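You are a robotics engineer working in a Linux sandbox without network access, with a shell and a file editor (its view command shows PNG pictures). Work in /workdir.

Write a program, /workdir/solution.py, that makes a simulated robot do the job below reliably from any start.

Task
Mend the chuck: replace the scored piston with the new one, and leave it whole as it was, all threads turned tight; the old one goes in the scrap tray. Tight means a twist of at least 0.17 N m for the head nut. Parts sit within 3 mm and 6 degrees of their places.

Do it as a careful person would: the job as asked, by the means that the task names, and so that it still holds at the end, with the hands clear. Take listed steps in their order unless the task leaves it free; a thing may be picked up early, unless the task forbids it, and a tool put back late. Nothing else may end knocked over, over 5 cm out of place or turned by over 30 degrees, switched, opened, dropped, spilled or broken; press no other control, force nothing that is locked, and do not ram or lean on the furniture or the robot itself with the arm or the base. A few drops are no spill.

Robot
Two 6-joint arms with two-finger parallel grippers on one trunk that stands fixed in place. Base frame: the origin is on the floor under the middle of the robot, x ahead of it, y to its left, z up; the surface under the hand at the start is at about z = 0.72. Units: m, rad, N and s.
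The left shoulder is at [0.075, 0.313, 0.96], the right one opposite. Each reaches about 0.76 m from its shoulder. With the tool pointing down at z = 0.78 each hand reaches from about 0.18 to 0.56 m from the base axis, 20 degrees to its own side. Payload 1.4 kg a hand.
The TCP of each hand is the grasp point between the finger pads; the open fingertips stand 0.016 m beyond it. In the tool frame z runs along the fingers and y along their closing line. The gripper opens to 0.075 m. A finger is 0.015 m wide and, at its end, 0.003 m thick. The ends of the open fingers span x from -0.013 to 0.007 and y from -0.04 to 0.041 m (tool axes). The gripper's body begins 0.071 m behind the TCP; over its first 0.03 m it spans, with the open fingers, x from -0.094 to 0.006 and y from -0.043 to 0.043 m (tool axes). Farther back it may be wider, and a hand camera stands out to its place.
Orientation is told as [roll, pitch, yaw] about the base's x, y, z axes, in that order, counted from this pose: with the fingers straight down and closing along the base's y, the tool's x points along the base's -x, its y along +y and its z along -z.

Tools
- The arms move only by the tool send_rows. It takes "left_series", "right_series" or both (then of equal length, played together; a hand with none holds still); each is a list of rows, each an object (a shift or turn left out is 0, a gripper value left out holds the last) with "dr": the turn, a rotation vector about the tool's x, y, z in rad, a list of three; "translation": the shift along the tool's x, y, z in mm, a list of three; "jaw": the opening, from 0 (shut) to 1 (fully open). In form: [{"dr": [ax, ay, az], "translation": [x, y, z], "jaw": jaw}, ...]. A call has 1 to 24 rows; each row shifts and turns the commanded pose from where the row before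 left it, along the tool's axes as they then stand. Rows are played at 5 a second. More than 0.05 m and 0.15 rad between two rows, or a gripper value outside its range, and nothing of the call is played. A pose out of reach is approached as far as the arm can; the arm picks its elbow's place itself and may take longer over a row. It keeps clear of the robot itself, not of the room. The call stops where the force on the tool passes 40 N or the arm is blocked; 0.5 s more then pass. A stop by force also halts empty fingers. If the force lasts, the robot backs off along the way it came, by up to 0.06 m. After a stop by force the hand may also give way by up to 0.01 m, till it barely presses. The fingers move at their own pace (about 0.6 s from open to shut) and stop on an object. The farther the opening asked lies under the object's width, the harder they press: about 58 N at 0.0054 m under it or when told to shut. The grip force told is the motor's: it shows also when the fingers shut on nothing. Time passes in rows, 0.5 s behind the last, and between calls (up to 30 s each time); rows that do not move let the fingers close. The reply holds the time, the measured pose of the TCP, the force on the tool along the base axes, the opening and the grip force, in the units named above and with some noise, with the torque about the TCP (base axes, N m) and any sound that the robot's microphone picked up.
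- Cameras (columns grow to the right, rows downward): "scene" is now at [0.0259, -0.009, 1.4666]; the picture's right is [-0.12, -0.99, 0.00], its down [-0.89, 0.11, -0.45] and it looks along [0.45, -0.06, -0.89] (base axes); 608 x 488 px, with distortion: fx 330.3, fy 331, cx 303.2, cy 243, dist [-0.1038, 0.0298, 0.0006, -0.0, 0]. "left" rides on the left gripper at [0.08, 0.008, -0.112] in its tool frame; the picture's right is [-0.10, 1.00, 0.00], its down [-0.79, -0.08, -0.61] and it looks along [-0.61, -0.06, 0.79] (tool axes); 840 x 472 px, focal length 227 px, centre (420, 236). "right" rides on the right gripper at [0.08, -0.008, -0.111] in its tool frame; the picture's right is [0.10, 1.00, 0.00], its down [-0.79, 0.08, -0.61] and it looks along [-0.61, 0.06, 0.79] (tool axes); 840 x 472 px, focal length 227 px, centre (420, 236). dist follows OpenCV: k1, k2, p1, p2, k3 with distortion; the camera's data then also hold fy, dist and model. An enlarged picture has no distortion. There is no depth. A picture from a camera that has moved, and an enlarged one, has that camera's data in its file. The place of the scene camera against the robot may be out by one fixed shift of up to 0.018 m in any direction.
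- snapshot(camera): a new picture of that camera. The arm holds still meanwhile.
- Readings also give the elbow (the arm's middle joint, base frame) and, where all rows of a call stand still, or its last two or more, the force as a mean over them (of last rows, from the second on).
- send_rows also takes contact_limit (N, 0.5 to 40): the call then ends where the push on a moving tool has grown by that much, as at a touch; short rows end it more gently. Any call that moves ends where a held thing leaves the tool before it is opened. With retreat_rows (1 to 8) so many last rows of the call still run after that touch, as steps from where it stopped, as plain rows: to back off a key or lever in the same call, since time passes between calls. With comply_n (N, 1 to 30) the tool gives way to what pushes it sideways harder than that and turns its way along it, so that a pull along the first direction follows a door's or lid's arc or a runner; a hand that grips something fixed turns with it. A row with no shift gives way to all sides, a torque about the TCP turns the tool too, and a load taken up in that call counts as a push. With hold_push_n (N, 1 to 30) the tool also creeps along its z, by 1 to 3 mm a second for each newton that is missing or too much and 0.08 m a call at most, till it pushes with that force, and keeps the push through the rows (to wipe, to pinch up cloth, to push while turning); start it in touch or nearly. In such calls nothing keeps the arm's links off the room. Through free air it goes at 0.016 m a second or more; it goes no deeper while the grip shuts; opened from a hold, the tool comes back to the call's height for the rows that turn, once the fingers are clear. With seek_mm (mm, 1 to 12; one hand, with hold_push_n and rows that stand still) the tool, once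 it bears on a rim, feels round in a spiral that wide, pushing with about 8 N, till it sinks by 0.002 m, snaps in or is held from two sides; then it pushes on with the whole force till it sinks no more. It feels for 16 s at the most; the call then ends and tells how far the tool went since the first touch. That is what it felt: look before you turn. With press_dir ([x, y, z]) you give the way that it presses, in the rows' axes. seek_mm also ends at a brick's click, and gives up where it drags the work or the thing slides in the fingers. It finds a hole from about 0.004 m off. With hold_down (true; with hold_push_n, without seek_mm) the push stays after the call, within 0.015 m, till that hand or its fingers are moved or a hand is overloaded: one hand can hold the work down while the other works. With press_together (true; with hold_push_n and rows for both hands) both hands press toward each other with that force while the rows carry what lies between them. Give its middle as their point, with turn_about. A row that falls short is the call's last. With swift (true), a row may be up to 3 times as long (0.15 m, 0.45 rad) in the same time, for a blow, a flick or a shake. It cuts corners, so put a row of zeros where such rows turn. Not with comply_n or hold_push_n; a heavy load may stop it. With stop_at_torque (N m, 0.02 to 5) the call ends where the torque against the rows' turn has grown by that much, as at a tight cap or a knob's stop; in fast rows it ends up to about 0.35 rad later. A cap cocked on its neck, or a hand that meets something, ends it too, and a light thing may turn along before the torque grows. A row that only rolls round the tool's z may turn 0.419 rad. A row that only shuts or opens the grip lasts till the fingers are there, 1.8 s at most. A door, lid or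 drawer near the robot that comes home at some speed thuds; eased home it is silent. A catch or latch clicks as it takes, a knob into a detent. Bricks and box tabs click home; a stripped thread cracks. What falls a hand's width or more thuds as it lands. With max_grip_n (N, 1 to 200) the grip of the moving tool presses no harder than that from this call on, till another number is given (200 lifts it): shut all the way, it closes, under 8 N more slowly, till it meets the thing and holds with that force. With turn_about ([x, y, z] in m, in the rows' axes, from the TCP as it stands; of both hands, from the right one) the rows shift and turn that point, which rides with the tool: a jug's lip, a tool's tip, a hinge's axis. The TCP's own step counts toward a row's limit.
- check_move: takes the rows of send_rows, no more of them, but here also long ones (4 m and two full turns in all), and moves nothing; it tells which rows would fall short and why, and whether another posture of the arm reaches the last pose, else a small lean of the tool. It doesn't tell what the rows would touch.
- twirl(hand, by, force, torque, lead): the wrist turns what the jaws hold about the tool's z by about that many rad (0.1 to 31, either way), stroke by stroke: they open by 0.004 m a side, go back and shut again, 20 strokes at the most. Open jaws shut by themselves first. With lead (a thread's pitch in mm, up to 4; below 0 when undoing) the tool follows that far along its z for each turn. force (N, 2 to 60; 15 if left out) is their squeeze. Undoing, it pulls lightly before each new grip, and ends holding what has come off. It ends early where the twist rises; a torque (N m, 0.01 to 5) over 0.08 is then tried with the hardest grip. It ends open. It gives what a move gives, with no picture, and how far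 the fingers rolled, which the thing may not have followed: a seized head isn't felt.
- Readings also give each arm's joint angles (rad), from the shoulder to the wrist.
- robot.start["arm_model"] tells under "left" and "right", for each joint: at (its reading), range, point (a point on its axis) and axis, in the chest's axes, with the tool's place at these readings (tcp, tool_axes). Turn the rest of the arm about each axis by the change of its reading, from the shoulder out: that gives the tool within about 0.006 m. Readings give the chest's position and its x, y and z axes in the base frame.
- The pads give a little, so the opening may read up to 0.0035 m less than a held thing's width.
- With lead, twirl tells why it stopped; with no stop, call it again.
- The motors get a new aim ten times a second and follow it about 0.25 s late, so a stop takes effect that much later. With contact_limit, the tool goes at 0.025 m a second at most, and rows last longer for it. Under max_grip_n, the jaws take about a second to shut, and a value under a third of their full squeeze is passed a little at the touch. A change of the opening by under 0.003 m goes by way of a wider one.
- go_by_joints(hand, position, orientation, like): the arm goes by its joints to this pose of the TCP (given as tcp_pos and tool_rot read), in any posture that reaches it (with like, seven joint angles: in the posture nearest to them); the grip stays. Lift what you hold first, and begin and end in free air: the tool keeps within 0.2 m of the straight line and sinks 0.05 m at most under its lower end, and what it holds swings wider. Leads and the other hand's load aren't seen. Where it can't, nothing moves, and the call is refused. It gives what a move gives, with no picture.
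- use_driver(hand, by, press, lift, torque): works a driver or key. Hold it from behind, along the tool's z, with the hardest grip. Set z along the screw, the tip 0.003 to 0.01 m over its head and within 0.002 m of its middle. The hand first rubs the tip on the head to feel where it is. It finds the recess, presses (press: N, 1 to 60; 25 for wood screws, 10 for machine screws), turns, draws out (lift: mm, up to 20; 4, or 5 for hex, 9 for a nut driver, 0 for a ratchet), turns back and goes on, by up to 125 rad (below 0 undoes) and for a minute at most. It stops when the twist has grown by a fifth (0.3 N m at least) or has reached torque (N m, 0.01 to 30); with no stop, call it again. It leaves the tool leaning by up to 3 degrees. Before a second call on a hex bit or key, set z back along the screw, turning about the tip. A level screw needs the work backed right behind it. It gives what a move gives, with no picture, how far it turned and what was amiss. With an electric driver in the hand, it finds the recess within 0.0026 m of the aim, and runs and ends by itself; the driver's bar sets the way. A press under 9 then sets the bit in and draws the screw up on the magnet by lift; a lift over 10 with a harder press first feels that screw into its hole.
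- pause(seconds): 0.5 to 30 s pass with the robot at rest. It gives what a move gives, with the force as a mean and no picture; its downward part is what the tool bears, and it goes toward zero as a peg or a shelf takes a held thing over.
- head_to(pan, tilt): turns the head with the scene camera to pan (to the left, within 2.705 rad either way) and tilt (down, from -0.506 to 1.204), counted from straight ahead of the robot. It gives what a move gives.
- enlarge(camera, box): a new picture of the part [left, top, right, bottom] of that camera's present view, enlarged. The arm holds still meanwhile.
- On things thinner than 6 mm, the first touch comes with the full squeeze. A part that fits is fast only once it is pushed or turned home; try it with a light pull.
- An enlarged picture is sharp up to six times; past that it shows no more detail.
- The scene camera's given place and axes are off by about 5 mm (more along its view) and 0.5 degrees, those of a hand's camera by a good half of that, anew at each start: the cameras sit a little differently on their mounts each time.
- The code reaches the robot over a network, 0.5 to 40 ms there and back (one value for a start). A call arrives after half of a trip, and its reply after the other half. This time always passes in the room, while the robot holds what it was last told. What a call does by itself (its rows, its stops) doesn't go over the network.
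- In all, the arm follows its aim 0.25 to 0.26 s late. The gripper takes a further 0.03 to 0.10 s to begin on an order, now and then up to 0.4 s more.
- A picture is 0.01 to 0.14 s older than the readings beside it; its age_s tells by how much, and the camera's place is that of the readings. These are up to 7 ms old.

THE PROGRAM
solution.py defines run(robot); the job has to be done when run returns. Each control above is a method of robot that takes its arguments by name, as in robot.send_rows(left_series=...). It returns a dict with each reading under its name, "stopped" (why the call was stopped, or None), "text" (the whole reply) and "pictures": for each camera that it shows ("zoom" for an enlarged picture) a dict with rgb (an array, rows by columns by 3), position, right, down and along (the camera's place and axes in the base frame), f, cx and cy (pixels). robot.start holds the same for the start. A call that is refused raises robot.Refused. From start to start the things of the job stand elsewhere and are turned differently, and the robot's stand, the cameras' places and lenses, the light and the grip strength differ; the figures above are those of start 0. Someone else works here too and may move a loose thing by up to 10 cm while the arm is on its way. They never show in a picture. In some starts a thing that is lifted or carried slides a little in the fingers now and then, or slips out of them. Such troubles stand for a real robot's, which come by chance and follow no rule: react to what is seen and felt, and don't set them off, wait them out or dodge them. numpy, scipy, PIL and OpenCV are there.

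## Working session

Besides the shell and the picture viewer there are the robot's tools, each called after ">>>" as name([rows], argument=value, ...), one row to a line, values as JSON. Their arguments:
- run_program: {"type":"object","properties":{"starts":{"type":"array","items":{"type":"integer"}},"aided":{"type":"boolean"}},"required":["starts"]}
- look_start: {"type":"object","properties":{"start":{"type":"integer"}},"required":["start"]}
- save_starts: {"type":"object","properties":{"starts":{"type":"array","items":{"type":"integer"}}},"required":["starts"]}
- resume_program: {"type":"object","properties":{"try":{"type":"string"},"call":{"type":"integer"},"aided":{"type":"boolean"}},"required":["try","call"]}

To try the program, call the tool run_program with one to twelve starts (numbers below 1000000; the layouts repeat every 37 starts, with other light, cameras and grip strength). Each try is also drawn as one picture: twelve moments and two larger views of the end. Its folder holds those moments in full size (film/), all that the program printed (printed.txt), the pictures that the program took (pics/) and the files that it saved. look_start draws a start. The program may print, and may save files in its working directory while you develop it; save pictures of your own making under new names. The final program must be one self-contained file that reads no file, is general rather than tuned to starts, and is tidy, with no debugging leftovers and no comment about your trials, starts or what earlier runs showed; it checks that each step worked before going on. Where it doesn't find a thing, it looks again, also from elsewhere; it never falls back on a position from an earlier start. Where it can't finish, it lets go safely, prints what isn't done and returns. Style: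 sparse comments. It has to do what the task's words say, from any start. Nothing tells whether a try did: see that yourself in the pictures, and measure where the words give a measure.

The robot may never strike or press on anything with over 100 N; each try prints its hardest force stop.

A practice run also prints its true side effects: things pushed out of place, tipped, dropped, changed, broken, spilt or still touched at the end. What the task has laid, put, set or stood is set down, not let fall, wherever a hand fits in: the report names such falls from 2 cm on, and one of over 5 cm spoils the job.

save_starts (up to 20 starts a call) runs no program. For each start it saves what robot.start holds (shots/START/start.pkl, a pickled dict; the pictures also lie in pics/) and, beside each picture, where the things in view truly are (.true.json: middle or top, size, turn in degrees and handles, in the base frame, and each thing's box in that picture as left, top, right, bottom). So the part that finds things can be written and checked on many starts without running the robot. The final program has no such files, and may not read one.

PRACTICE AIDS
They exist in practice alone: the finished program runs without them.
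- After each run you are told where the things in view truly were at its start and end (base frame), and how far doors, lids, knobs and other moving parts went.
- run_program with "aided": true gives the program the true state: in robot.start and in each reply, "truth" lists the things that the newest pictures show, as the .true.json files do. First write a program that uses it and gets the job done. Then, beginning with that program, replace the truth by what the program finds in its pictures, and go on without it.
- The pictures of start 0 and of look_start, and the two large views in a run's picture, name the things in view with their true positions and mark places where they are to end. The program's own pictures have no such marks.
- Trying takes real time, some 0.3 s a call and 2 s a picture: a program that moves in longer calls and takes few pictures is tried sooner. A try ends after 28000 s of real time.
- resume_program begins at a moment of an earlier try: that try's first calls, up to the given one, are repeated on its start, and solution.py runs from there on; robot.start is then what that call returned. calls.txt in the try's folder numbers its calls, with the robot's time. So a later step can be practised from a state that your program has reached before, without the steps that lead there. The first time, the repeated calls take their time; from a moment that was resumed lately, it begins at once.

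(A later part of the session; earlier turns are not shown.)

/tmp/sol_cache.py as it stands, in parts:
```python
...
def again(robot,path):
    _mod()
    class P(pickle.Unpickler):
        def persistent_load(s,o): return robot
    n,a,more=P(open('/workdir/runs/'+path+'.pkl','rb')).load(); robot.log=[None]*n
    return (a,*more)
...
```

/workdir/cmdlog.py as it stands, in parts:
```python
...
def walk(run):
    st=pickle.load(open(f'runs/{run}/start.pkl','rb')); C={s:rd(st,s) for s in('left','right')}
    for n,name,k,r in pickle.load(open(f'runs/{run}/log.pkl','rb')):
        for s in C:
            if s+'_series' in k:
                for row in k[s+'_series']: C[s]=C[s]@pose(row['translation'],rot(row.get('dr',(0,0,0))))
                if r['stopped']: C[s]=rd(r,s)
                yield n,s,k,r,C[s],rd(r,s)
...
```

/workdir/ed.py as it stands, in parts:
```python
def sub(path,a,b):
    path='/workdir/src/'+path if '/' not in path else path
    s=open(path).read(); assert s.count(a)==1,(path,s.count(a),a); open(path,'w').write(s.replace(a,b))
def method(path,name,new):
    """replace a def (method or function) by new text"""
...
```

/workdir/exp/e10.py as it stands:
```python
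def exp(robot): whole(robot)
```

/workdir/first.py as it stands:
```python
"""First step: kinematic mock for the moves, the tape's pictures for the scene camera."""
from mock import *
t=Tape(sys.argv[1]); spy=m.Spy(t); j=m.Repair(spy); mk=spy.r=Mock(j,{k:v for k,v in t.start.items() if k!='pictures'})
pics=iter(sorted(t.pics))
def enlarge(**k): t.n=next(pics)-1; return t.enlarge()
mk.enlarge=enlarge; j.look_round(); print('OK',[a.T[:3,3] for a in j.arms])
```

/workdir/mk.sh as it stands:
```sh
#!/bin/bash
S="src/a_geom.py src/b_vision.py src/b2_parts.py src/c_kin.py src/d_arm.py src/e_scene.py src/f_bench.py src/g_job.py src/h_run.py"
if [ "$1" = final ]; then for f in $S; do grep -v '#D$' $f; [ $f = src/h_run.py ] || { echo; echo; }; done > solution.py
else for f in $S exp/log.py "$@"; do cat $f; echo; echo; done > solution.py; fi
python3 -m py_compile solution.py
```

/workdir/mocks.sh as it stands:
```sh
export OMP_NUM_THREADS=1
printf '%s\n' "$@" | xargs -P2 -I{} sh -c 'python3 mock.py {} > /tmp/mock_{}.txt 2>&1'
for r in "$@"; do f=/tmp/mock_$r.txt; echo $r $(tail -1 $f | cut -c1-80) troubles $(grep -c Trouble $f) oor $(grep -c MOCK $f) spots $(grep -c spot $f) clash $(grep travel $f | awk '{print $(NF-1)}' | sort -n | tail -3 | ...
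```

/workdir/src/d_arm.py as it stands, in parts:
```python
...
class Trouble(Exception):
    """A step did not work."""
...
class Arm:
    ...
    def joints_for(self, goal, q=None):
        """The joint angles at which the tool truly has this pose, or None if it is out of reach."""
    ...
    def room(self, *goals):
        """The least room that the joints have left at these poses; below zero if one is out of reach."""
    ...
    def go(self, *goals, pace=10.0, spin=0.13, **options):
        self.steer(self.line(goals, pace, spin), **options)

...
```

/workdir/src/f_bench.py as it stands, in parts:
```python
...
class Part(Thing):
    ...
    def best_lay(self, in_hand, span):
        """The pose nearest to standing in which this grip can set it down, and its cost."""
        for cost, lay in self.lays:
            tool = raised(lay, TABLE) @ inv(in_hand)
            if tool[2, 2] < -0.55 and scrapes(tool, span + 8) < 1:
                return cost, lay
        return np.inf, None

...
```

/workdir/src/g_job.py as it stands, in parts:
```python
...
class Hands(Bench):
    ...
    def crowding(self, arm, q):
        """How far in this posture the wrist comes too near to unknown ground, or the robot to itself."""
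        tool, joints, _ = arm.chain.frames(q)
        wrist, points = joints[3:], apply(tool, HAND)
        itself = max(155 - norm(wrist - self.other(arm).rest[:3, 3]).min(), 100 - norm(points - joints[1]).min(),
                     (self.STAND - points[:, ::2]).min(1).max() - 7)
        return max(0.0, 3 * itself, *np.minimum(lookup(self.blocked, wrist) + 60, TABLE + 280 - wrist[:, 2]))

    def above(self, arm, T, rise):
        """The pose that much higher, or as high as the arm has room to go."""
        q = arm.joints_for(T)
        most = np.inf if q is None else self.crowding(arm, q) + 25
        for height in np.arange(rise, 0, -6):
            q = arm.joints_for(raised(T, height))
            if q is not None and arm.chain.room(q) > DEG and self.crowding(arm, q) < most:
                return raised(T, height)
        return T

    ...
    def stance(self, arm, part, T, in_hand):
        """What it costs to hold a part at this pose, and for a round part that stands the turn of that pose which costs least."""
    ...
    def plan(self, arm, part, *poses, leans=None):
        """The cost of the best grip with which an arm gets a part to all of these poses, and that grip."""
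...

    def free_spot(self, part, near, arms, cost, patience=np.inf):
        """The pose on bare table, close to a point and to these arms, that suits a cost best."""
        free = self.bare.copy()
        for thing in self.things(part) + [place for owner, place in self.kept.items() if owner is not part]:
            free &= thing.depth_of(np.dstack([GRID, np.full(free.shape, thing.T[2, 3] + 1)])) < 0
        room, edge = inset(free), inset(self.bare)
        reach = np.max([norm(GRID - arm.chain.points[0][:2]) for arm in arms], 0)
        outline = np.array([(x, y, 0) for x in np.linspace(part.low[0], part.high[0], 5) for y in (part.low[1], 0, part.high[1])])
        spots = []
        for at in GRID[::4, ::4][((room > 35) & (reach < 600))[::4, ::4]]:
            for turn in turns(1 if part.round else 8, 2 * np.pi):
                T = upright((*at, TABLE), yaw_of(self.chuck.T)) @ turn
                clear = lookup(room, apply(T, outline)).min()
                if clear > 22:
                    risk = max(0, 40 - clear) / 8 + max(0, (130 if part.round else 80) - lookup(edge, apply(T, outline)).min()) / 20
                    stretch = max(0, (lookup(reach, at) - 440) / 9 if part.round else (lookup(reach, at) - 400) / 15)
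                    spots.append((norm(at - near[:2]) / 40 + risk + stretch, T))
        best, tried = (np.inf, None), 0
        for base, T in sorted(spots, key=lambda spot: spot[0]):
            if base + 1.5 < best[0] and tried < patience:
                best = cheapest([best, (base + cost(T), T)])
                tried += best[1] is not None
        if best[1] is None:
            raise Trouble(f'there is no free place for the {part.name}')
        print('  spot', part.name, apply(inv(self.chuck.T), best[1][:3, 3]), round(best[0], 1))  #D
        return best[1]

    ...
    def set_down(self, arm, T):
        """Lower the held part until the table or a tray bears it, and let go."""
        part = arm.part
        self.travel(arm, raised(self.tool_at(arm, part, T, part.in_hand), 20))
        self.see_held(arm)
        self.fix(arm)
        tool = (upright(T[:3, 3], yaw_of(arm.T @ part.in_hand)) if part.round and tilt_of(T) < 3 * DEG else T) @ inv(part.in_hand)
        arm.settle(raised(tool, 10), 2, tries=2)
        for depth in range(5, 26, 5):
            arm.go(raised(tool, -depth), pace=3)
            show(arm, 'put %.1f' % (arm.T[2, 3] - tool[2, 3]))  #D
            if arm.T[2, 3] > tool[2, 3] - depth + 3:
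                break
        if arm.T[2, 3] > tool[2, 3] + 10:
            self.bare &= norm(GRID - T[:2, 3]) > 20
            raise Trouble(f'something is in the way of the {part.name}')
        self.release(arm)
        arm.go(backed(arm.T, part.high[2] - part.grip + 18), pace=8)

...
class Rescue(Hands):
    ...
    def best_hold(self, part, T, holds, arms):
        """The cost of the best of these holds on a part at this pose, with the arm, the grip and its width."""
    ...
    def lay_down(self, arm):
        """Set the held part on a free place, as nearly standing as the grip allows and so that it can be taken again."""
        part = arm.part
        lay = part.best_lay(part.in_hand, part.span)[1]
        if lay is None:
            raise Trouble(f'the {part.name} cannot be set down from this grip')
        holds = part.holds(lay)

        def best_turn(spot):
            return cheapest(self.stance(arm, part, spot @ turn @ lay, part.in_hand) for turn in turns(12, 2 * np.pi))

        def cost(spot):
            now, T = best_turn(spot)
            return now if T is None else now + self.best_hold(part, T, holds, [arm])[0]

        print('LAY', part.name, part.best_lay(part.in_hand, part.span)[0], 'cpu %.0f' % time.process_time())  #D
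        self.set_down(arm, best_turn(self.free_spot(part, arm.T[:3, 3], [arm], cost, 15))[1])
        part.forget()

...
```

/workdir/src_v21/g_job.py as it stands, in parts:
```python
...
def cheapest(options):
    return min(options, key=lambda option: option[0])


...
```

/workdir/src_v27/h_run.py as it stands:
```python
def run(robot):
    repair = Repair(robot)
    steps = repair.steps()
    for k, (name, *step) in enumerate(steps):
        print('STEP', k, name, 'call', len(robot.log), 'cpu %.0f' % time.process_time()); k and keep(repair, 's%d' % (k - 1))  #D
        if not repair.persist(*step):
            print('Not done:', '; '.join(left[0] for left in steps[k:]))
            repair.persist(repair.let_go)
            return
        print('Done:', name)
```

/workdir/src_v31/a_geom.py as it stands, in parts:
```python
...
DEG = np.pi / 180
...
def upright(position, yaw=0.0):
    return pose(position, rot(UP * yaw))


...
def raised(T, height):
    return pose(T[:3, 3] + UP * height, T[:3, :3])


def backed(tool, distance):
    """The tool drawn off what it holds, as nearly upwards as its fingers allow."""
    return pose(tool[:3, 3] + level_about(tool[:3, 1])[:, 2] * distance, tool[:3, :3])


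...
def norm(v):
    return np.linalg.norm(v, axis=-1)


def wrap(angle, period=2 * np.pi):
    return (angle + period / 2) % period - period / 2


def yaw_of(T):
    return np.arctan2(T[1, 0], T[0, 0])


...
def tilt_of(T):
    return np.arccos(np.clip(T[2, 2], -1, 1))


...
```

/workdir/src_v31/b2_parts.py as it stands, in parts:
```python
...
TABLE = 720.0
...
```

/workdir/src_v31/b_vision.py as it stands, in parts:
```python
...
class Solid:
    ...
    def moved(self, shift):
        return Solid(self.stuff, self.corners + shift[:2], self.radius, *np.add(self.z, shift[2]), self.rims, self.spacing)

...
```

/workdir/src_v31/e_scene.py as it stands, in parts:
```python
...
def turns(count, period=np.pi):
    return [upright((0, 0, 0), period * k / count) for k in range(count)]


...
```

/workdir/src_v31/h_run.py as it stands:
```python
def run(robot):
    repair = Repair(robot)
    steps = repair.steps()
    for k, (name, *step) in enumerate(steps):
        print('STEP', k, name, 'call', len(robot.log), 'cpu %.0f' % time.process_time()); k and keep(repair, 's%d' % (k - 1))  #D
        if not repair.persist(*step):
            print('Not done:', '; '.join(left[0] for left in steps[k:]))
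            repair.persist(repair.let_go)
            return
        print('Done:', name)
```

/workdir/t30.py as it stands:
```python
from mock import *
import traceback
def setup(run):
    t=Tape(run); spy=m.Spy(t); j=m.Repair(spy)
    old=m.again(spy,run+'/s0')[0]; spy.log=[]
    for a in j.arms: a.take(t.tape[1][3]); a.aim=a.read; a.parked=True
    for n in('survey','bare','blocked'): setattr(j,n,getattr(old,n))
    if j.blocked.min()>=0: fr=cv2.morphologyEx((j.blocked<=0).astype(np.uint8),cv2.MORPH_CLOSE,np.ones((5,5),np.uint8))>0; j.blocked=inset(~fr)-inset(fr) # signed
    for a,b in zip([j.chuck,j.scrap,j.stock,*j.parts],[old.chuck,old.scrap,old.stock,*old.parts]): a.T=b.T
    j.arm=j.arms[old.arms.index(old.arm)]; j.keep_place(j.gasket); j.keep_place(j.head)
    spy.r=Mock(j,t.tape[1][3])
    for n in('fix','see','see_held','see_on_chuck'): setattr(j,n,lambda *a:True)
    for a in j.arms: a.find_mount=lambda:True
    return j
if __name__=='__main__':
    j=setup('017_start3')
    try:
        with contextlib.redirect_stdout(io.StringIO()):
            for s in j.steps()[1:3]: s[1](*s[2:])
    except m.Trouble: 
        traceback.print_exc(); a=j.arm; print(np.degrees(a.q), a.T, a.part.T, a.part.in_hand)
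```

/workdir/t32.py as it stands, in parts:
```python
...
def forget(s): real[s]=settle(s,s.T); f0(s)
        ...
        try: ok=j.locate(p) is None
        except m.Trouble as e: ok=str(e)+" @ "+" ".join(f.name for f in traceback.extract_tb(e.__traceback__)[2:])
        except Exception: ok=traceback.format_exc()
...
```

```bash
cd /workdir && cp -r src src_v31b && time python3 t32.py 024_start0 2>&1 | cut -c1-170 | tail -70
```

```text
     FOUND 250 guide bush [487.99 190.57 732.1 ] 51.99999999999999
     GRAB guide bush cost 8.9 left 26.0 z axis [ 0.02 -0.62 -0.78] y axis [ 0.56  0.65 -0.51] lay 0
     GRAB guide bush cost 7.6 left 26.0 z axis [ 0.02 -0.62 -0.78] y axis [ 0.56  0.65 -0.51] lay 0
     LAY guide bush 0 cpu 110
     FOUND 264 guide bush [496.01 311.89 727.55] 1.7075472925031877e-06
== new piston (0, 90) [-101.24   -4.25    0.  ] the new piston does not come to stand @  cpu 129 t 102
     FOUND 266 new piston [426.72 285.24 732.05] 89.99999999999999
     GRAB new piston cost 14.1 left 10.0 z axis [ 0.27 -0.45 -0.85] y axis [ 0.36  0.87 -0.34] lay 12
     GRAB new piston cost 13.3 left 10.0 z axis [ 0.27 -0.45 -0.85] y axis [ 0.36  0.87 -0.34] lay 12
     LAY new piston 12 cpu 115
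     FOUND 282 new piston [496.42 312.04 732.05] 89.99999999999737
     GRAB new piston cost 10.8 left 10.0 z axis [ 0. -0. -1.] y axis [ 0.01  1.   -0.  ] lay 12
     GRAB new piston cost 10.6 left 10.0 z axis [ 0. -0. -1.] y axis [ 0.01  1.   -0.  ] lay 12
     LAY new piston 12 cpu 139
     FOUND 297 new piston [496.08 312.03 732.05] 89.99999999865095
     GRAB new piston cost 10.6 left 10.0 z axis [ 0.  0. -1.] y axis [0.01 1.   0.  ] lay 12
     GRAB new piston cost 10.6 left 10.0 z axis [ 0.  0. -1.] y axis [0.01 1.   0.  ] lay 12
     LAY new piston 12 cpu 164
     FOUND 312 new piston [496.11 312.02 732.05] 89.99999999964362
     GRAB new piston cost 10.6 left 10.0 z axis [ 0. -0. -1.] y axis [ 0.01  1.   -0.  ] lay 12
     GRAB new piston cost 10.6 left 10.0 z axis [ 0. -0. -1.] y axis [ 0.01  1.   -0.  ] lay 12
     LAY new piston 12 cpu 190
     FOUND 327 new piston [496.12 312.02 732.05] 89.99999999976843
     GRAB new piston cost 10.6 left 10.0 z axis [ 0. -0. -1.] y axis [ 0.01  1.   -0.  ] lay 12
     GRAB new piston cost 10.6 left 10.0 z axis [ 0. -0. -1.] y axis [ 0.01  1.   -0.  ] lay 12
     LAY new piston 12 cpu 216
     FOUND 342 new piston [496.13 312.02 732.05] 89.99999999974307
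     GRAB new piston cost 10.6 left 10.0 z axis [ 0. -0. -1.] y axis [0.01 1.   0.  ] lay 12
     GRAB new piston cost 10.6 left 10.0 z axis [ 0. -0. -1.] y axis [0.01 1.   0.  ] lay 12
== new piston (0, 100) [ 70.37 101.87   0.  ] True cpu 3 t 31
     FOUND 350 new piston [531.87 113.03 730.73] 100.0
     GRAB new piston cost 3.8 left 23.9 z axis [ 0.35  0.35 -0.87] y axis [ 0.71 -0.71 -0.  ] lay 3
     GRAB new piston cost 2.6 left 23.9 z axis [ 0.35  0.35 -0.87] y axis [ 0.71 -0.71 -0.  ] lay 3
     LAY new piston 3 cpu 243
     FOUND 365 new piston [400.41  39.67 741.2 ] 8.537736462515939e-07
== jaw head (0, 0) [ -85.88 -108.64    0.  ] True cpu 0 t 0
     FOUND 367 jaw head [322.25 270.46 737.  ] 0.0
== jaw head (90, 0) [-97.5  -68.31   0.  ] True cpu 25 t 30
     FOUND 369 jaw head [362.64 281.86 742.  ] 89.99999999999999
     GRAB jaw head cost 0.6 left 26 z axis [ 0. -0. -1.] y axis [-0.36  0.93 -0.  ] lay 5
     GRAB jaw head cost 0.0 left 26 z axis [ 0. -0. -1.] y axis [-0.36  0.93 -0.  ] lay 5
     LAY jaw head 5 cpu 245
     FOUND 386 jaw head [401.44 344.34 737.  ] 1.2074182697257333e-06
== jaw head (-90, 0) [ 91.17 -42.1    0.  ] the left hand does not reach its goal @ lay_down set_down go line posture cpu 51 t 29
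     FOUND 388 jaw head [387.79  93.05 742.  ] 89.99999999999999
     GRAB jaw head cost 1.8 left 26 z axis [-0. -0. -1.] y axis [ 0.3   0.95 -0.  ] lay 5
     GRAB jaw head cost 0.6 left 26 z axis [-0. -0. -1.] y axis [ 0.3   0.95 -0.  ] lay 5
     LAY jaw head 5 cpu 270
== jaw head (180, 0) [-114.51  -78.77    0.  ] True cpu 26 t 84
     FOUND 407 jaw head [352.28 298.92 737.  ] 179.99999914622634
     GRAB jaw head cost 0.6 left 45 z axis [ 0.4  -0.45 -0.8 ] y axis [0.75 0.67 0.  ] lay 16
     GRAB jaw head cost 0.1 left 45 z axis [ 0.4  -0.45 -0.8 ] y axis [0.75 0.67 0.  ] lay 16
     LAY jaw head 16 cpu 323
     FOUND 425 jaw head [368.6  344.38 776.  ] 89.9999999999992
     GRAB jaw head cost 14.3 left 45 z axis [ 0.21  0.35 -0.91] y axis [ 0.86 -0.5   0.  ] lay 16
     GRAB jaw head cost 14.0 left 45 z axis [ 0.21  0.35 -0.91] y axis [ 0.86 -0.5   0.  ] lay 16
     LAY jaw head 16 cpu 341
     FOUND 442 jaw head [367.02 343.98 776.  ] 89.99999999999822
     GRAB jaw head cost 1.1 left 45 z axis [ 0.6 -0.  -0.8] y axis [ 0.01  1.   -0.  ] lay 2
     GRAB jaw head cost 0.5 left 45 z axis [ 0.6 -0.  -0.8] y axis [ 0.01  1.   -0.  ] lay 2
     LAY jaw head 2 cpu 344
     FOUND 458 jaw head [368.98 344.49 737.  ] 0.0
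== gasket (0, 0) [ -32.99 -102.76    0.  ] True cpu 0 t 0
     FOUND 460 gasket [327.83 217.54 722.26] 0.0
== gasket (180, 0) [-118.1   -16.17    0.  ] True cpu 3 t 31
     FOUND 462 gasket [414.9  302.17 722.46] 180.0
     GRAB gasket cost 3.0 left 48 z axis [ 0.73  0.01 -0.68] y axis [-0.01  1.    0.  ] lay 16
     GRAB gasket cost 1.8 left 48 z axis [ 0.73  0.01 -0.68] y axis [-0.01  1.    0.  ] lay 16
     LAY gasket 16 cpu 347
     FOUND 480 gasket [319.8  200.12 722.27] 0.0
real	5m50.031s
user	5m49.469s
sys	0m0.617s
```

```bash
cd /workdir && cat > /tmp/e1.py <<'EOF'
exec(open('ed.py').read())
sub('src/g_job.py','''        def best_turn(spot):
            return cheapest(self.stance(arm, part, spot @ turn @ lay, part.in_hand) for turn in turns(12, 2 * np.pi))

        def cost(spot):
            now, T = best_turn(spot)
            return now if T is None else now + self.best_hold(part, T, holds, [arm])[0]

''','''        def best_turn(spot):
            best = np.inf, None
            stances = [self.stance(arm, part, spot @ turn @ lay, part.in_hand) for turn in turns(12, 2 * np.pi)]
            for now, T in sorted(stances, key=lambda stance: stance[0]):
                if now + 3 < best[0]:
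                    best = cheapest([best, (now + self.best_hold(part, T, holds, [arm])[0], T)])
            return best

''')
sub('src/g_job.py','''self.free_spot(part, arm.T[:3, 3], [arm], cost, 15))[1])''','''self.free_spot(part, arm.T[:3, 3], [arm], lambda T: best_turn(T)[0], 8))[1])''')
EOF
python3 /tmp/e1.py; sed -i 's/" ".join(f.name for f in/" ".join(f.name+":"+f.line[:40] for f in/' t32.py; (time python3 t32.py 024_start0 > /tmp/o1.txt 2>&1) 2>&1 | grep real & python3 t32.py 030_start112 1 > /tmp/o2.txt 2>&1; wait; grep -h '^==' /tmp/o1.txt /tmp/o2.txt | cut -c1-330
```

```text
real	6m41.356s
== head nut (0, 180) [ -80.74 -126.16    0.  ] True cpu 16 t 101
== head nut (0, 90) [-82.76 112.65   0.  ] the head nut does not come to stand @  cpu 67 t 102
== head nut (0, 52) [-93.95 -84.86   0.  ] True cpu 9 t 23
== guide bush (0, 180) [-43.81 -97.93   0.  ] True cpu 12 t 73
== guide bush (0, 90) [-48.94 124.74   0.  ] True cpu 7 t 57
== guide bush (0, 52) [-6.92 57.55  0.  ] True cpu 5 t 29
== new piston (0, 90) [-101.24   -4.25    0.  ] the new piston does not come to stand @  cpu 146 t 102
== new piston (0, 100) [ 70.37 101.87   0.  ] True cpu 3 t 31
== jaw head (0, 0) [ -85.88 -108.64    0.  ] True cpu 0 t 0
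== jaw head (90, 0) [-97.5  -68.31   0.  ] True cpu 28 t 30
== jaw head (-90, 0) [ 91.17 -42.1    0.  ] the left hand does not reach its goal @ lay_down:self.set_down(arm, best_turn(self.free_s set_down:arm.go(backed(arm.T, part.high[2] - part go:self.steer(self.line(goals, pace, spin), line:q = self.posture(B, path[-1]) posture:raise Trouble(f'the {self.side} hand doe cpu 61 t 29
== jaw head (180, 0) [-114.51  -78.77    0.  ] True cpu 34 t 84
== gasket (0, 0) [ -32.99 -102.76    0.  ] True cpu 0 t 0
== gasket (180, 0) [-118.1   -16.17    0.  ] True cpu 5 t 31
== head nut (0, 180) [-84.53 -81.13   0.  ] True cpu 4 t 54
== head nut (0, 90) [-48.56 116.8    0.  ] the head nut does not come to stand @  cpu 40 t 70
== head nut (0, 52) [-43.99  76.69   0.  ] the head nut does not come to stand @  cpu 30 t 68
== guide bush (0, 180) [  41.01 -133.23    0.  ] True cpu 4 t 55
== guide bush (0, 90) [-21.24 -84.45   0.  ] True cpu 3 t 48
== guide bush (0, 52) [75.49 59.17  0.  ] True cpu 3 t 36
== new piston (0, 90) [-126.45   42.82    0.  ] True cpu 10 t 38
== new piston (0, 100) [103.28  21.96   0.  ] True cpu 28 t 73
== jaw head (0, 0) [67.24 73.96  0.  ] True cpu 0 t 0
== jaw head (90, 0) [  55.09 -106.13    0.  ] True cpu 36 t 26
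== jaw head (-90, 0) [   6.67 -123.46    0.  ] True cpu 40 t 27
== jaw head (180, 0) [  3.29 109.5    0.  ] True cpu 75 t 123
== gasket (0, 0) [133.56  20.95   0.  ] True cpu 0 t 0
== gasket (180, 0) [-135.63   -3.58    0.  ] True cpu 6 t 36
```

```bash
cd /workdir && grep -A22 'head nut (0, 90)' /tmp/o1.txt | cut -c1-130; grep -A14 'new piston (0, 90)' /tmp/o1.txt | cut -c1-130;  grep -A16 'head nut (0, 52)' /tmp/o2.txt | cut -c1-130; cat t30.py | head -60
```

```text
== head nut (0, 90) [-82.76 112.65   0.  ] the head nut does not come to stand @  cpu 67 t 102
     FOUND 71 head nut [543.52 266.1  732.5 ] 89.99999999999999
     GRAB head nut cost 13.5 left 25.0 z axis [ 0.21 -0.33 -0.92] y axis [-0.02  0.94 -0.34] lay 12
     GRAB head nut cost 12.5 left 25.0 z axis [ 0.21 -0.33 -0.92] y axis [-0.02  0.94 -0.34] lay 12
     LAY head nut 12 cpu 20
     FOUND 87 head nut [496.26 312.03 732.5 ] 90.00000000001
     GRAB head nut cost 9.9 left 25.0 z axis [ 0.  0. -1.] y axis [0.01 1.   0.  ] lay 12
     GRAB head nut cost 9.8 left 25.0 z axis [ 0.  0. -1.] y axis [0.01 1.   0.  ] lay 12
     LAY head nut 12 cpu 32
     FOUND 102 head nut [496.1  312.02 732.5 ] 90.00000000006052
     GRAB head nut cost 9.8 left 25.0 z axis [ 0. -0. -1.] y axis [ 0.01  1.   -0.  ] lay 12
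     GRAB head nut cost 9.8 left 25.0 z axis [ 0. -0. -1.] y axis [ 0.01  1.   -0.  ] lay 12
     LAY head nut 12 cpu 45
     FOUND 117 head nut [496.12 312.02 732.5 ] 90.0000000001772
     GRAB head nut cost 9.8 left 25.0 z axis [ 0. -0. -1.] y axis [0.01 1.   0.  ] lay 12
     GRAB head nut cost 9.8 left 25.0 z axis [ 0. -0. -1.] y axis [0.01 1.   0.  ] lay 12
     LAY head nut 12 cpu 57
     FOUND 132 head nut [496.13 312.02 732.5 ] 90.00000000024917
     GRAB head nut cost 9.8 left 25.0 z axis [ 0. -0. -1.] y axis [ 0.01  1.   -0.  ] lay 12
     GRAB head nut cost 9.8 left 25.0 z axis [ 0. -0. -1.] y axis [ 0.01  1.   -0.  ] lay 12
     LAY head nut 12 cpu 71
     FOUND 147 head nut [496.13 312.02 732.5 ] 90.00000000019813
     GRAB head nut cost 9.8 left 25.0 z axis [ 0. -0. -1.] y axis [ 0.01  1.   -0.  ] lay 12
== new piston (0, 90) [-101.24   -4.25    0.  ] the new piston does not come to stand @  cpu 146 t 102
     FOUND 266 new piston [426.72 285.24 732.05] 89.99999999999999
     GRAB new piston cost 14.1 left 10.0 z axis [ 0.27 -0.45 -0.85] y axis [ 0.36  0.87 -0.34] lay 12
     GRAB new piston cost 13.3 left 10.0 z axis [ 0.27 -0.45 -0.85] y axis [ 0.36  0.87 -0.34] lay 12
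     LAY new piston 12 cpu 120
     FOUND 282 new piston [496.42 312.04 732.05] 89.99999999999737
     GRAB new piston cost 10.8 left 10.0 z axis [ 0. -0. -1.] y axis [ 0.01  1.   -0.  ] lay 12
     GRAB new piston cost 10.6 left 10.0 z axis [ 0. -0. -1.] y axis [ 0.01  1.   -0.  ] lay 12
     LAY new piston 12 cpu 148
     FOUND 297 new piston [496.08 312.03 732.05] 89.99999999865095
     GRAB new piston cost 10.6 left 10.0 z axis [ 0.  0. -1.] y axis [0.01 1.   0.  ] lay 12
     GRAB new piston cost 10.6 left 10.0 z axis [ 0.  0. -1.] y axis [0.01 1.   0.  ] lay 12
     LAY new piston 12 cpu 176
     FOUND 312 new piston [496.11 312.02 732.05] 89.99999999964362
     GRAB new piston cost 10.6 left 10.0 z axis [ 0. -0. -1.] y axis [ 0.01  1.   -0.  ] lay 12
== head nut (0, 52) [-43.99  76.69   0.  ] the head nut does not come to stand @  cpu 30 t 68
     FOUND 75 head nut [ 595.45 -138.51  730.61] 51.99999999999999
     DRAG head nut 2.715497764213411 right [ 37.37 -25.07  -1.7 ] z axis [ 0.43  0.43 -0.8 ] x axis [-0.56 -0.56 -0.6 ]
     FOUND 80 head nut [ 595.45 -138.51  730.5 ] 53.99999999999976
     DRAG head nut 2.7132770082010307 right [ 37.36 -25.08  -1.58] z axis [ 0.43  0.43 -0.8 ] x axis [-0.56 -0.56 -0.6 ]
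     FOUND 85 head nut [ 595.45 -138.51  730.5 ] 53.99999999999976
     DRAG head nut 2.7132770082010307 right [ 37.36 -25.08  -1.58] z axis [ 0.43  0.43 -0.8 ] x axis [-0.56 -0.56 -0.6 ]
     FOUND 90 head nut [ 595.45 -138.51  730.5 ] 53.99999999999976
     DRAG head nut 2.7132770082010307 right [ 37.36 -25.08  -1.58] z axis [ 0.43  0.43 -0.8 ] x axis [-0.56 -0.56 -0.6 ]
     FOUND 95 head nut [ 595.45 -138.51  730.5 ] 53.99999999999976
     DRAG head nut 2.7132770082010307 right [ 37.36 -25.08  -1.58] z axis [ 0.43  0.43 -0.8 ] x axis [-0.56 -0.56 -0.6 ]
     FOUND 100 head nut [ 595.45 -138.51  730.5 ] 53.99999999999976
     DRAG head nut 2.7132770082010307 right [ 37.36 -25.08  -1.58] z axis [ 0.43  0.43 -0.8 ] x axis [-0.56 -0.56 -0.6 ]
== guide bush (0, 180) [  41.01 -133.23    0.  ] True cpu 4 t 55
     FOUND 107 guide bush [387.42 -48.99 727.51] 180.0
     GRAB guide bush cost 1.1 right 26.0 z axis [ 0.71  0.18 -0.68] y axis [-0.25  0.97  0.  ] lay 13
     GRAB guide bush cost 0.8 right 26.0 z axis [ 0.71  0.18 -0.68] y axis [-0.25  0.97  0.  ] lay 13
from mock import *
import traceback
def setup(run):
    t=Tape(run); spy=m.Spy(t); j=m.Repair(spy)
    old=m.again(spy,run+'/s0')[0]; spy.log=[]
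    for a in j.arms: a.take(t.tape[1][3]); a.aim=a.read; a.parked=True
    for n in('survey','bare','blocked'): setattr(j,n,getattr(old,n))
    if j.blocked.min()>=0: fr=cv2.morphologyEx((j.blocked<=0).astype(np.uint8),cv2.MORPH_CLOSE,np.ones((5,5),np.uint8))>0; j.blocked=inset(~fr)-inset(fr) # signed
    for a,b in zip([j.chuck,j.scrap,j.stock,*j.parts],[old.chuck,old.scrap,old.stock,*old.parts]): a.T=b.T
    j.arm=j.arms[old.arms.index(old.arm)]; j.keep_place(j.gasket); j.keep_place(j.head)
    spy.r=Mock(j,t.tape[1][3])
    for n in('fix','see','see_held','see_on_chuck'): setattr(j,n,lambda *a:True)
    for a in j.arms: a.find_mount=lambda:True
    return j
if __name__=='__main__':
    j=setup('017_start3')
    try:
        with contextlib.redirect_stdout(io.StringIO()):
            for s in j.steps()[1:3]: s[1](*s[2:])
    except m.Trouble: 
        traceback.print_exc(); a=j.arm; print(np.degrees(a.q), a.T, a.part.T, a.part.in_hand)
```

```bash
cd /workdir && cat > /tmp/e1.py <<'EOF'
exec(open('ed.py').read())
sub('src/g_job.py','''def free_spot(self, part, near, arms, cost, patience=np.inf):
        """The pose on bare table, close to a point and to these arms, that suits a cost best."""''','''def free_spot(self, part, near, arms, cost, apart=0):
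        """The pose on bare table, close to a point and to these arms, that suits a cost best; of places this far apart."""''')
sub('src/g_job.py','''        best, tried = (np.inf, None), 0
''','''        best, tried = (np.inf, None), np.zeros((0, 3))
''')
sub('src/g_job.py','''            if base + 1.5 < best[0] and tried < patience:
                best = cheapest([best, (base + cost(T), T)])
                tried += best[1] is not None
''','''            if base + 1.5 < best[0] and np.all(norm(tried - T[:3, 3]) >= apart):
                best, tried = cheapest([best, (base + cost(T), T)]), np.vstack([tried, T[:3, 3]])
''')
sub('src/g_job.py','''(now + self.best_hold(part, T, holds, [arm])[0], T)''','''(now + 2 * self.best_hold(part, T, holds, [arm])[0], T)''')
sub('src/g_job.py','''if now + 3 < best[0]:''','''if now + 5 < best[0]:''')
sub('src/g_job.py','''lambda T: best_turn(T)[0], 8))[1])''','''lambda T: best_turn(T)[0], 30))[1])''')
sub('src/g_job.py','''    def above(self, arm, T, rise):''','''    def above(self, arm, T, rise, moved=raised):''')
sub('src/g_job.py','''            q = arm.joints_for(raised(T, height))
            if q is not None and arm.chain.room(q) > DEG and self.crowding(arm, q) < most:
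                return raised(T, height)''','''            q = arm.joints_for(moved(T, height))
            if q is not None and arm.chain.room(q) > DEG and self.crowding(arm, q) < most:
                return moved(T, height)''')
sub('src/g_job.py','''arm.go(backed(arm.T, part.high[2] - part.grip + 18), pace=8)''','''arm.go(self.above(arm, arm.T, part.high[2] - part.grip + 18, backed), pace=8)''')
sub('src/a_geom.py','''def wrap(angle, period=2 * np.pi):
    return (angle + period / 2) % period - period / 2''','''def wrap(angle):
    return (angle + np.pi) % (2 * np.pi) - np.pi''')
EOF
grep -n 'wrap(' src/*.py | cut -c1-170; python3 /tmp/e1.py; (time python3 t32.py 024_start0 > /tmp/o1.txt 2>&1) 2>&1 | grep real & timeout 560 python3 t32.py 030_start112 1 > /tmp/o2.txt 2>&1; wait; grep -h '^==' /tmp/o1.txt /tmp/o2.txt | cut -c1-330
```

```text
src/a_geom.py:79:def wrap(angle, period=2 * np.pi):
src/b_vision.py:46:        bearing = middle + wrap(np.arctan2(d[:, 1], d[:, 0]) - middle)
src/c_kin.py:48:        roll = np.clip(wrap(heading(goal) - bearing), *self.range[5])
src/g_job.py:134:            cost = abs(wrap(heading(tool) - bearing))
src/g_job.py:569:            now = arm.bearing(stud) + wrap(heading(arm.T) - arm.bearing(stud))
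real	7m9.497s
== head nut (0, 180) [ -80.74 -126.16    0.  ] True cpu 20 t 101
== head nut (0, 90) [-82.76 112.65   0.  ] the head nut does not come to stand @  cpu 76 t 102
== head nut (0, 52) [-93.95 -84.86   0.  ] True cpu 10 t 23
== guide bush (0, 180) [-43.81 -97.93   0.  ] True cpu 12 t 73
== guide bush (0, 90) [-48.94 124.74   0.  ] True cpu 8 t 57
== guide bush (0, 52) [-6.92 57.55  0.  ] True cpu 5 t 29
== new piston (0, 90) [-101.24   -4.25    0.  ] the new piston does not come to stand @  cpu 153 t 102
== new piston (0, 100) [ 70.37 101.87   0.  ] True cpu 3 t 31
== jaw head (0, 0) [ -85.88 -108.64    0.  ] True cpu 0 t 0
== jaw head (90, 0) [-97.5  -68.31   0.  ] True cpu 29 t 30
== jaw head (-90, 0) [ 91.17 -42.1    0.  ] the left hand does not reach its goal @ lay_down:self.set_down(arm, best_turn(self.free_s set_down:arm.go(backed(arm.T, part.high[2] - part go:self.steer(self.line(goals, pace, spin), line:q = self.posture(B, path[-1]) posture:raise Trouble(f'the {self.side} hand doe cpu 61 t 29
== jaw head (180, 0) [-114.51  -78.77    0.  ] True cpu 34 t 84
== gasket (0, 0) [ -32.99 -102.76    0.  ] True cpu 0 t 0
== gasket (180, 0) [-118.1   -16.17    0.  ] True cpu 5 t 31
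== head nut (0, 180) [-84.53 -81.13   0.  ] True cpu 6 t 54
== head nut (0, 90) [-48.56 116.8    0.  ] the head nut does not come to stand @  cpu 47 t 70
== head nut (0, 52) [-43.99  76.69   0.  ] the head nut does not come to stand @  cpu 32 t 68
== guide bush (0, 180) [  41.01 -133.23    0.  ] True cpu 4 t 55
== guide bush (0, 90) [-21.24 -84.45   0.  ] True cpu 3 t 48
== guide bush (0, 52) [75.49 59.17  0.  ] True cpu 2 t 36
== new piston (0, 90) [-126.45   42.82    0.  ] True cpu 10 t 38
== new piston (0, 100) [103.28  21.96   0.  ] True cpu 29 t 73
== jaw head (0, 0) [67.24 73.96  0.  ] True cpu 0 t 0
== jaw head (90, 0) [  55.09 -106.13    0.  ] True cpu 38 t 26
== jaw head (-90, 0) [   6.67 -123.46    0.  ] True cpu 42 t 27
== jaw head (180, 0) [  3.29 109.5    0.  ] True cpu 76 t 123
== gasket (0, 0) [133.56  20.95   0.  ] True cpu 0 t 0
== gasket (180, 0) [-135.63   -3.58    0.  ] True cpu 6 t 36
```

```bash
cd /workdir && ./mk.sh exp/e10.py; (time timeout 560 python3 t32.py 024_start0 > /tmp/o1.txt 2>&1) 2>&1 | grep real & timeout 560 python3 t32.py 030_start112 1 > /tmp/o2.txt 2>&1; wait; grep -h '^==' /tmp/o1.txt /tmp/o2.txt | cut -c1-330
```

```text
real	9m20.016s
== head nut (0, 180) [-84.53 -81.13   0.  ] True cpu 6 t 54
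== head nut (0, 90) [-48.56 116.8    0.  ] the head nut does not come to stand @  cpu 50 t 70
== head nut (0, 52) [-43.99  76.69   0.  ] the head nut does not come to stand @  cpu 33 t 68
== guide bush (0, 180) [  41.01 -133.23    0.  ] True cpu 5 t 55
== guide bush (0, 90) [-21.24 -84.45   0.  ] True cpu 2 t 48
== guide bush (0, 52) [75.49 59.17  0.  ] True cpu 2 t 36
== new piston (0, 90) [-126.45   42.82    0.  ] True cpu 9 t 38
== new piston (0, 100) [103.28  21.96   0.  ] True cpu 42 t 56
== jaw head (0, 0) [67.24 73.96  0.  ] True cpu 0 t 0
== jaw head (90, 0) [  55.09 -106.13    0.  ] True cpu 72 t 25
== jaw head (-90, 0) [   6.67 -123.46    0.  ] True cpu 49 t 25
== jaw head (180, 0) [  3.29 109.5    0.  ] True cpu 35 t 102
== gasket (0, 0) [133.56  20.95   0.  ] True cpu 0 t 0
== gasket (180, 0) [-135.63   -3.58    0.  ] True cpu 6 t 38
```

```bash
cd /workdir && timeout 500 python3 -u t32.py 024_start0 > /tmp/o1.txt 2>&1 & cd /workdir && timeout 500 python3 -u t32.py 030_start119 2 > /tmp/o2.txt 2>&1; wait; grep -h '^==' /tmp/o1.txt /tmp/o2.txt | cut -c1-330;  grep -A12 'head nut (0, 90)' /tmp/o1.txt | cut -c1-130
```

```text
== head nut (0, 180) [ -80.74 -126.16    0.  ] True cpu 40 t 77
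== head nut (0, 90) [-82.76 112.65   0.  ] True cpu 51 t 58
== head nut (0, 52) [-93.95 -84.86   0.  ] True cpu 6 t 23
== guide bush (0, 180) [-43.81 -97.93   0.  ] True cpu 21 t 53
== guide bush (0, 90) [-48.94 124.74   0.  ] True cpu 8 t 51
== guide bush (0, 52) [-6.92 57.55  0.  ] True cpu 6 t 27
== new piston (0, 90) [-101.24   -4.25    0.  ] True cpu 69 t 45
== new piston (0, 100) [ 70.37 101.87   0.  ] True cpu 3 t 33
== jaw head (0, 0) [ -85.88 -108.64    0.  ] True cpu 0 t 0
== jaw head (90, 0) [-97.5  -68.31   0.  ] True cpu 259 t 29
== head nut (0, 180) [ 52.48 -61.91   0.  ] True cpu 14 t 53
== head nut (0, 90) [ -25.88 -106.14    0.  ] True cpu 1 t 22
== head nut (0, 52) [115.78 -80.98   0.  ] True cpu 3 t 19
== guide bush (0, 180) [-121.58   34.46    0.  ] True cpu 26 t 89
== guide bush (0, 90) [-101.72    2.73    0.  ] True cpu 11 t 56
== guide bush (0, 52) [-110.23  -47.44    0.  ] True cpu 2 t 23
== new piston (0, 90) [102.06  50.52   0.  ] True cpu 45 t 76
== new piston (0, 100) [-99.85 -77.64   0.  ] True cpu 5 t 27
== jaw head (0, 0) [ 0.39 85.63  0.  ] the jaw head does not come to stand @  cpu 63 t 83
== jaw head (90, 0) [ 120.11 -103.65    0.  ] True cpu 173 t 27
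== head nut (0, 90) [-82.76 112.65   0.  ] True cpu 51 t 58
     FOUND 56 head nut [543.52 266.1  732.5 ] 89.99999999999999
     GRAB head nut cost 13.7 left 25.0 z axis [ 0.21 -0.33 -0.92] y axis [-0.02  0.94 -0.34] lay 12
     GRAB head nut cost 12.5 left 25.0 z axis [ 0.21 -0.33 -0.92] y axis [-0.02  0.94 -0.34] lay 12
     LAY head nut 12 cpu 47
     FOUND 72 head nut [496.26 344.02 732.5 ] 89.99999999818989
     GRAB head nut cost 2.3 left 25.0 z axis [ 0.    0.73 -0.68] y axis [-1.    0.01 -0.  ] lay 1
     GRAB head nut cost 0.7 left 25.0 z axis [ 0.    0.73 -0.68] y axis [-1.    0.01 -0.  ] lay 1
     LAY head nut 1 cpu 89
     FOUND 86 head nut [480.   392.15 728.94] 0.0
== head nut (0, 52) [-93.95 -84.86   0.  ] True cpu 6 t 23
     FOUND 88 head nut [346.07 278.4  730.61] 51.99999999999999
     GRAB head nut cost 1.3 left 25.0 z axis [ 0.41  0.11 -0.91] y axis [-0.27  0.96  0.  ] lay 0
```

```bash
cd /workdir && grep -A4 'jaw head (0, 0)' /tmp/o2.txt | cut -c1-130; cat > /tmp/e1.py <<'EOF'
exec(open('ed.py').read())
method('src/g_job.py','lay_down','''    def lay_down(self, arm):
        """Set the held part on a free place, as nearly standing as the grip allows and so that it can be taken again."""
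        part = arm.part
        lay = part.best_lay(part.in_hand, part.span)[1]
        if lay is None:
            raise Trouble(f'the {part.name} cannot be set down from this grip')
        holds = part.holds(lay)

        def to_take(T):
            if tilt_of(lay) < 45 * DEG:
                return self.plan(arm, part, upright((*T[:2, 3], TABLE), yaw_of(T)))[0]
            return 2 * self.best_hold(part, T, holds, [arm])[0]

        def best_turn(spot):
            best = np.inf, None
            stances = [self.stance(arm, part, spot @ turn @ lay, part.in_hand) for turn in turns(12, 2 * np.pi)]
            for now, T in sorted(stances, key=lambda stance: stance[0]):
                if now + 4 < best[0]:
                    best = cheapest([best, (now + to_take(T), T)])
            return best

        print('LAY', part.name, part.best_lay(part.in_hand, part.span)[0], 'cpu %.0f' % time.process_time())  #D
        self.set_down(arm, best_turn(self.free_spot(part, arm.T[:3, 3], [arm], lambda T: best_turn(T)[0], 30))[1])
        part.forget()
''')
EOF
python3 /tmp/e1.py; ./mk.sh exp/e10.py; timeout 560 python3 -u t32.py 024_start0 > /tmp/o1.txt 2>&1 & timeout 560 python3 -u t32.py 030_start119 2 > /tmp/o2.txt 2>&1; wait; grep -h '^==' /tmp/o1.txt /tmp/o2.txt | cut -c1-330
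```

```text
== jaw head (0, 0) [ 0.39 85.63  0.  ] the jaw head does not come to stand @  cpu 63 t 83
     FOUND 243 jaw head [633.46 129.61 737.  ] 0.0
     DRAG jaw head 7.536613522503063 left [45.  -0.1 -0. ] z axis [ 0.4  -0.69 -0.6 ] x axis [-0.3   0.52 -0.8 ]
     FOUND 252 jaw head [633.46 129.61 737.  ] 0.0
     DRAG jaw head 4.536613522503063 left [45.  -0.1 -0. ] z axis [ 0.4  -0.69 -0.6 ] x axis [-0.3   0.52 -0.8 ]
== head nut (0, 180) [ -80.74 -126.16    0.  ] True cpu 43 t 77
== head nut (0, 90) [-82.76 112.65   0.  ] True cpu 52 t 58
== head nut (0, 52) [-93.95 -84.86   0.  ] True cpu 5 t 23
== guide bush (0, 180) [-43.81 -97.93   0.  ] True cpu 17 t 54
== guide bush (0, 90) [-48.94 124.74   0.  ] True cpu 5 t 54
== guide bush (0, 52) [-6.92 57.55  0.  ] True cpu 5 t 27
== new piston (0, 90) [-101.24   -4.25    0.  ] True cpu 63 t 45
== new piston (0, 100) [ 70.37 101.87   0.  ] True cpu 2 t 33
== jaw head (0, 0) [ -85.88 -108.64    0.  ] True cpu 0 t 0
== jaw head (90, 0) [-97.5  -68.31   0.  ] True cpu 3 t 27
== jaw head (-90, 0) [ 91.17 -42.1    0.  ] True cpu 3 t 30
== jaw head (180, 0) [-114.51  -78.77    0.  ] True cpu 4 t 63
== gasket (0, 0) [ -32.99 -102.76    0.  ] True cpu 0 t 0
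== gasket (180, 0) [-118.1   -16.17    0.  ] True cpu 9 t 28
== head nut (0, 180) [ 52.48 -61.91   0.  ] True cpu 14 t 53
== head nut (0, 90) [ -25.88 -106.14    0.  ] True cpu 1 t 22
== head nut (0, 52) [115.78 -80.98   0.  ] True cpu 4 t 19
== guide bush (0, 180) [-121.58   34.46    0.  ] True cpu 27 t 89
== guide bush (0, 90) [-101.72    2.73    0.  ] True cpu 11 t 56
== guide bush (0, 52) [-110.23  -47.44    0.  ] True cpu 2 t 23
== new piston (0, 90) [102.06  50.52   0.  ] True cpu 45 t 76
== new piston (0, 100) [-99.85 -77.64   0.  ] True cpu 4 t 27
== jaw head (0, 0) [ 0.39 85.63  0.  ] the jaw head does not come to stand @  cpu 58 t 83
== jaw head (90, 0) [ 120.11 -103.65    0.  ] True cpu 2 t 28
== jaw head (-90, 0) [-123.11  -30.05    0.  ] True cpu 3 t 28
== jaw head (180, 0) [ 124.96 -100.54    0.  ] True cpu 47 t 61
== gasket (0, 0) [  12.99 -104.14    0.  ] True cpu 0 t 0
== gasket (180, 0) [  53.05 -126.59    0.  ] True cpu 3 t 26
```

```bash
cd /workdir && ./mk.sh exp/e10.py; python3 first.py 030_start112 2>&1 | tail -3 | cut -c1-200; bash mocks.sh 024_start0 030_start112 030_start119 2>&1 | tail -8 | cut -c1-250; ./mk.sh final; wc solution.py; cat > lint.py <<'EOF'
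import ast,collections,builtins
src=open('solution.py').read(); t=ast.parse(src)
loads=collections.Counter(); attrs=collections.Counter()
for n in ast.walk(t):
    if isinstance(n,ast.Name) and isinstance(n.ctx,ast.Load): loads[n.id]+=1
    if isinstance(n,ast.Attribute) and isinstance(n.ctx,ast.Load): attrs[n.attr]+=1
defined=set(dir(builtins))
for n in ast.walk(t):
    if isinstance(n,(ast.FunctionDef,ast.ClassDef)):
        defined.add(n.name)
        if not loads[n.name] and not attrs[n.name] and not n.name.startswith('__'): print('unused def',n.name)
    if isinstance(n,ast.Name) and isinstance(n.ctx,ast.Store):
        defined.add(n.id)
        if not loads[n.id] and not attrs[n.id] and n.id!='_': print('unused name',n.id,n.lineno)
    if isinstance(n,ast.Attribute) and isinstance(n.ctx,ast.Store) and not attrs[n.attr]: print('unused attr',n.attr,n.lineno)
    if isinstance(n,ast.arg): defined.add(n.arg)
    if isinstance(n,ast.alias):
        defined.add(n.asname or n.name)
        if not loads[n.asname or n.name]: print('unused import',n.name)
    if isinstance(n,ast.ExceptHandler) and n.name: defined.add(n.name)
    if isinstance(n,ast.FunctionDef):
        L={m.id for m in ast.walk(n) if isinstance(m,ast.Name) and isinstance(m.ctx,ast.Load)}
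        for a in n.args.args:
            if a.arg not in L and a.arg!='self': print('unused arg',n.name,a.arg)
        for m in ast.walk(n):
            if isinstance(m,ast.Name) and isinstance(m.ctx,ast.Store) and m.id not in L and m.id!='_': print('unused local',n.name,m.id)
print('undefined',[k for k in loads if k not in defined])
print('long lines',sum(len(l)>150 for l in src.split('\n')), max(map(len,src.split('\n'))))
EOF
python3 lint.py; grep -n 'print(\|open(\|truth\|#' solution.py | cut -c1-190
```

```text
  spot gasket [  70.87 -107.89    0.  ] 3.1
  spot jaw head [160.34  73.65   0.  ] 7.8
OK [array([ 263.06,  320.89, 1136.41]), array([ 263.06, -321.11, 1136.41])]
024_start0 DONE 024_start0 607.6000000000003 troubles 0 oor 0 spots 7 clash 0 1 9 bring 2/5 2/6 0/5 1/6 0/5 0/5
030_start112 DONE 030_start112 767.9000000000235 troubles 0 oor 0 spots 7 clash 0 1 358 bring 0/5 2/6 0/5 3/6 1/5 2/5
030_start119 DONE 030_start119 927.4000000000445 troubles 0 oor 0 spots 9 clash 0 3 3 bring 0/5 3/7 1/6 3/7 0/5 0/5
  2052  12839 102860 solution.py
unused arg __init__ others
unused local grab cost
unused name PITCH 1779
unused attr owner 302
unused attr force 586
undefined []
long lines 1 152
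9:# Lengths are in mm and poses are 4x4 matrices; the robot's metres are converted at its calls.
110:# ---------------------------------------------------------------- shapes and their edges
399:# ---------------------------------------------------------------- the parts
401:# Colour of the top and of the side, and how much brightness and hue vary.
421:# The sides of bare metal take on the colour of what it stands on, more or less.
433:# The studs' shanks and the air fittings show no dependable edges, but a hand has to keep clear of them.
455:# The outline of a finger as its own hand's camera sees it, from the pad's far edge round the tip.
479:# ---------------------------------------------------------------- kinematics
535:# ---------------------------------------------------------------- an arm
561:    # The joints' offsets and their change with the angle, sag, the base's shift and tilt, the tool's shift and turn.
804:# ---------------------------------------------------------------- the table from above
935:# ---------------------------------------------------------------- what stands on the bench
1004:    # Roll and pitch, in degrees, at which a part may be let go on its way back to standing, and how much is left to do then.
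1114:    # The scene camera
1226:    # The hands' cameras
1331:# ---------------------------------------------------------------- moving things about
1605:# ---------------------------------------------------------------- parts gone astray
1776:# ---------------------------------------------------------------- the repair
1780:    # Well over the 0.17 N m asked for, as the wrist's own drag shows in the reading.
2024:                print(f'Trouble: {trouble}.')
2049:            print('Not done:', '; '.join(left[0] for left in steps[k:]))
2052:        print('Done:', name)
```

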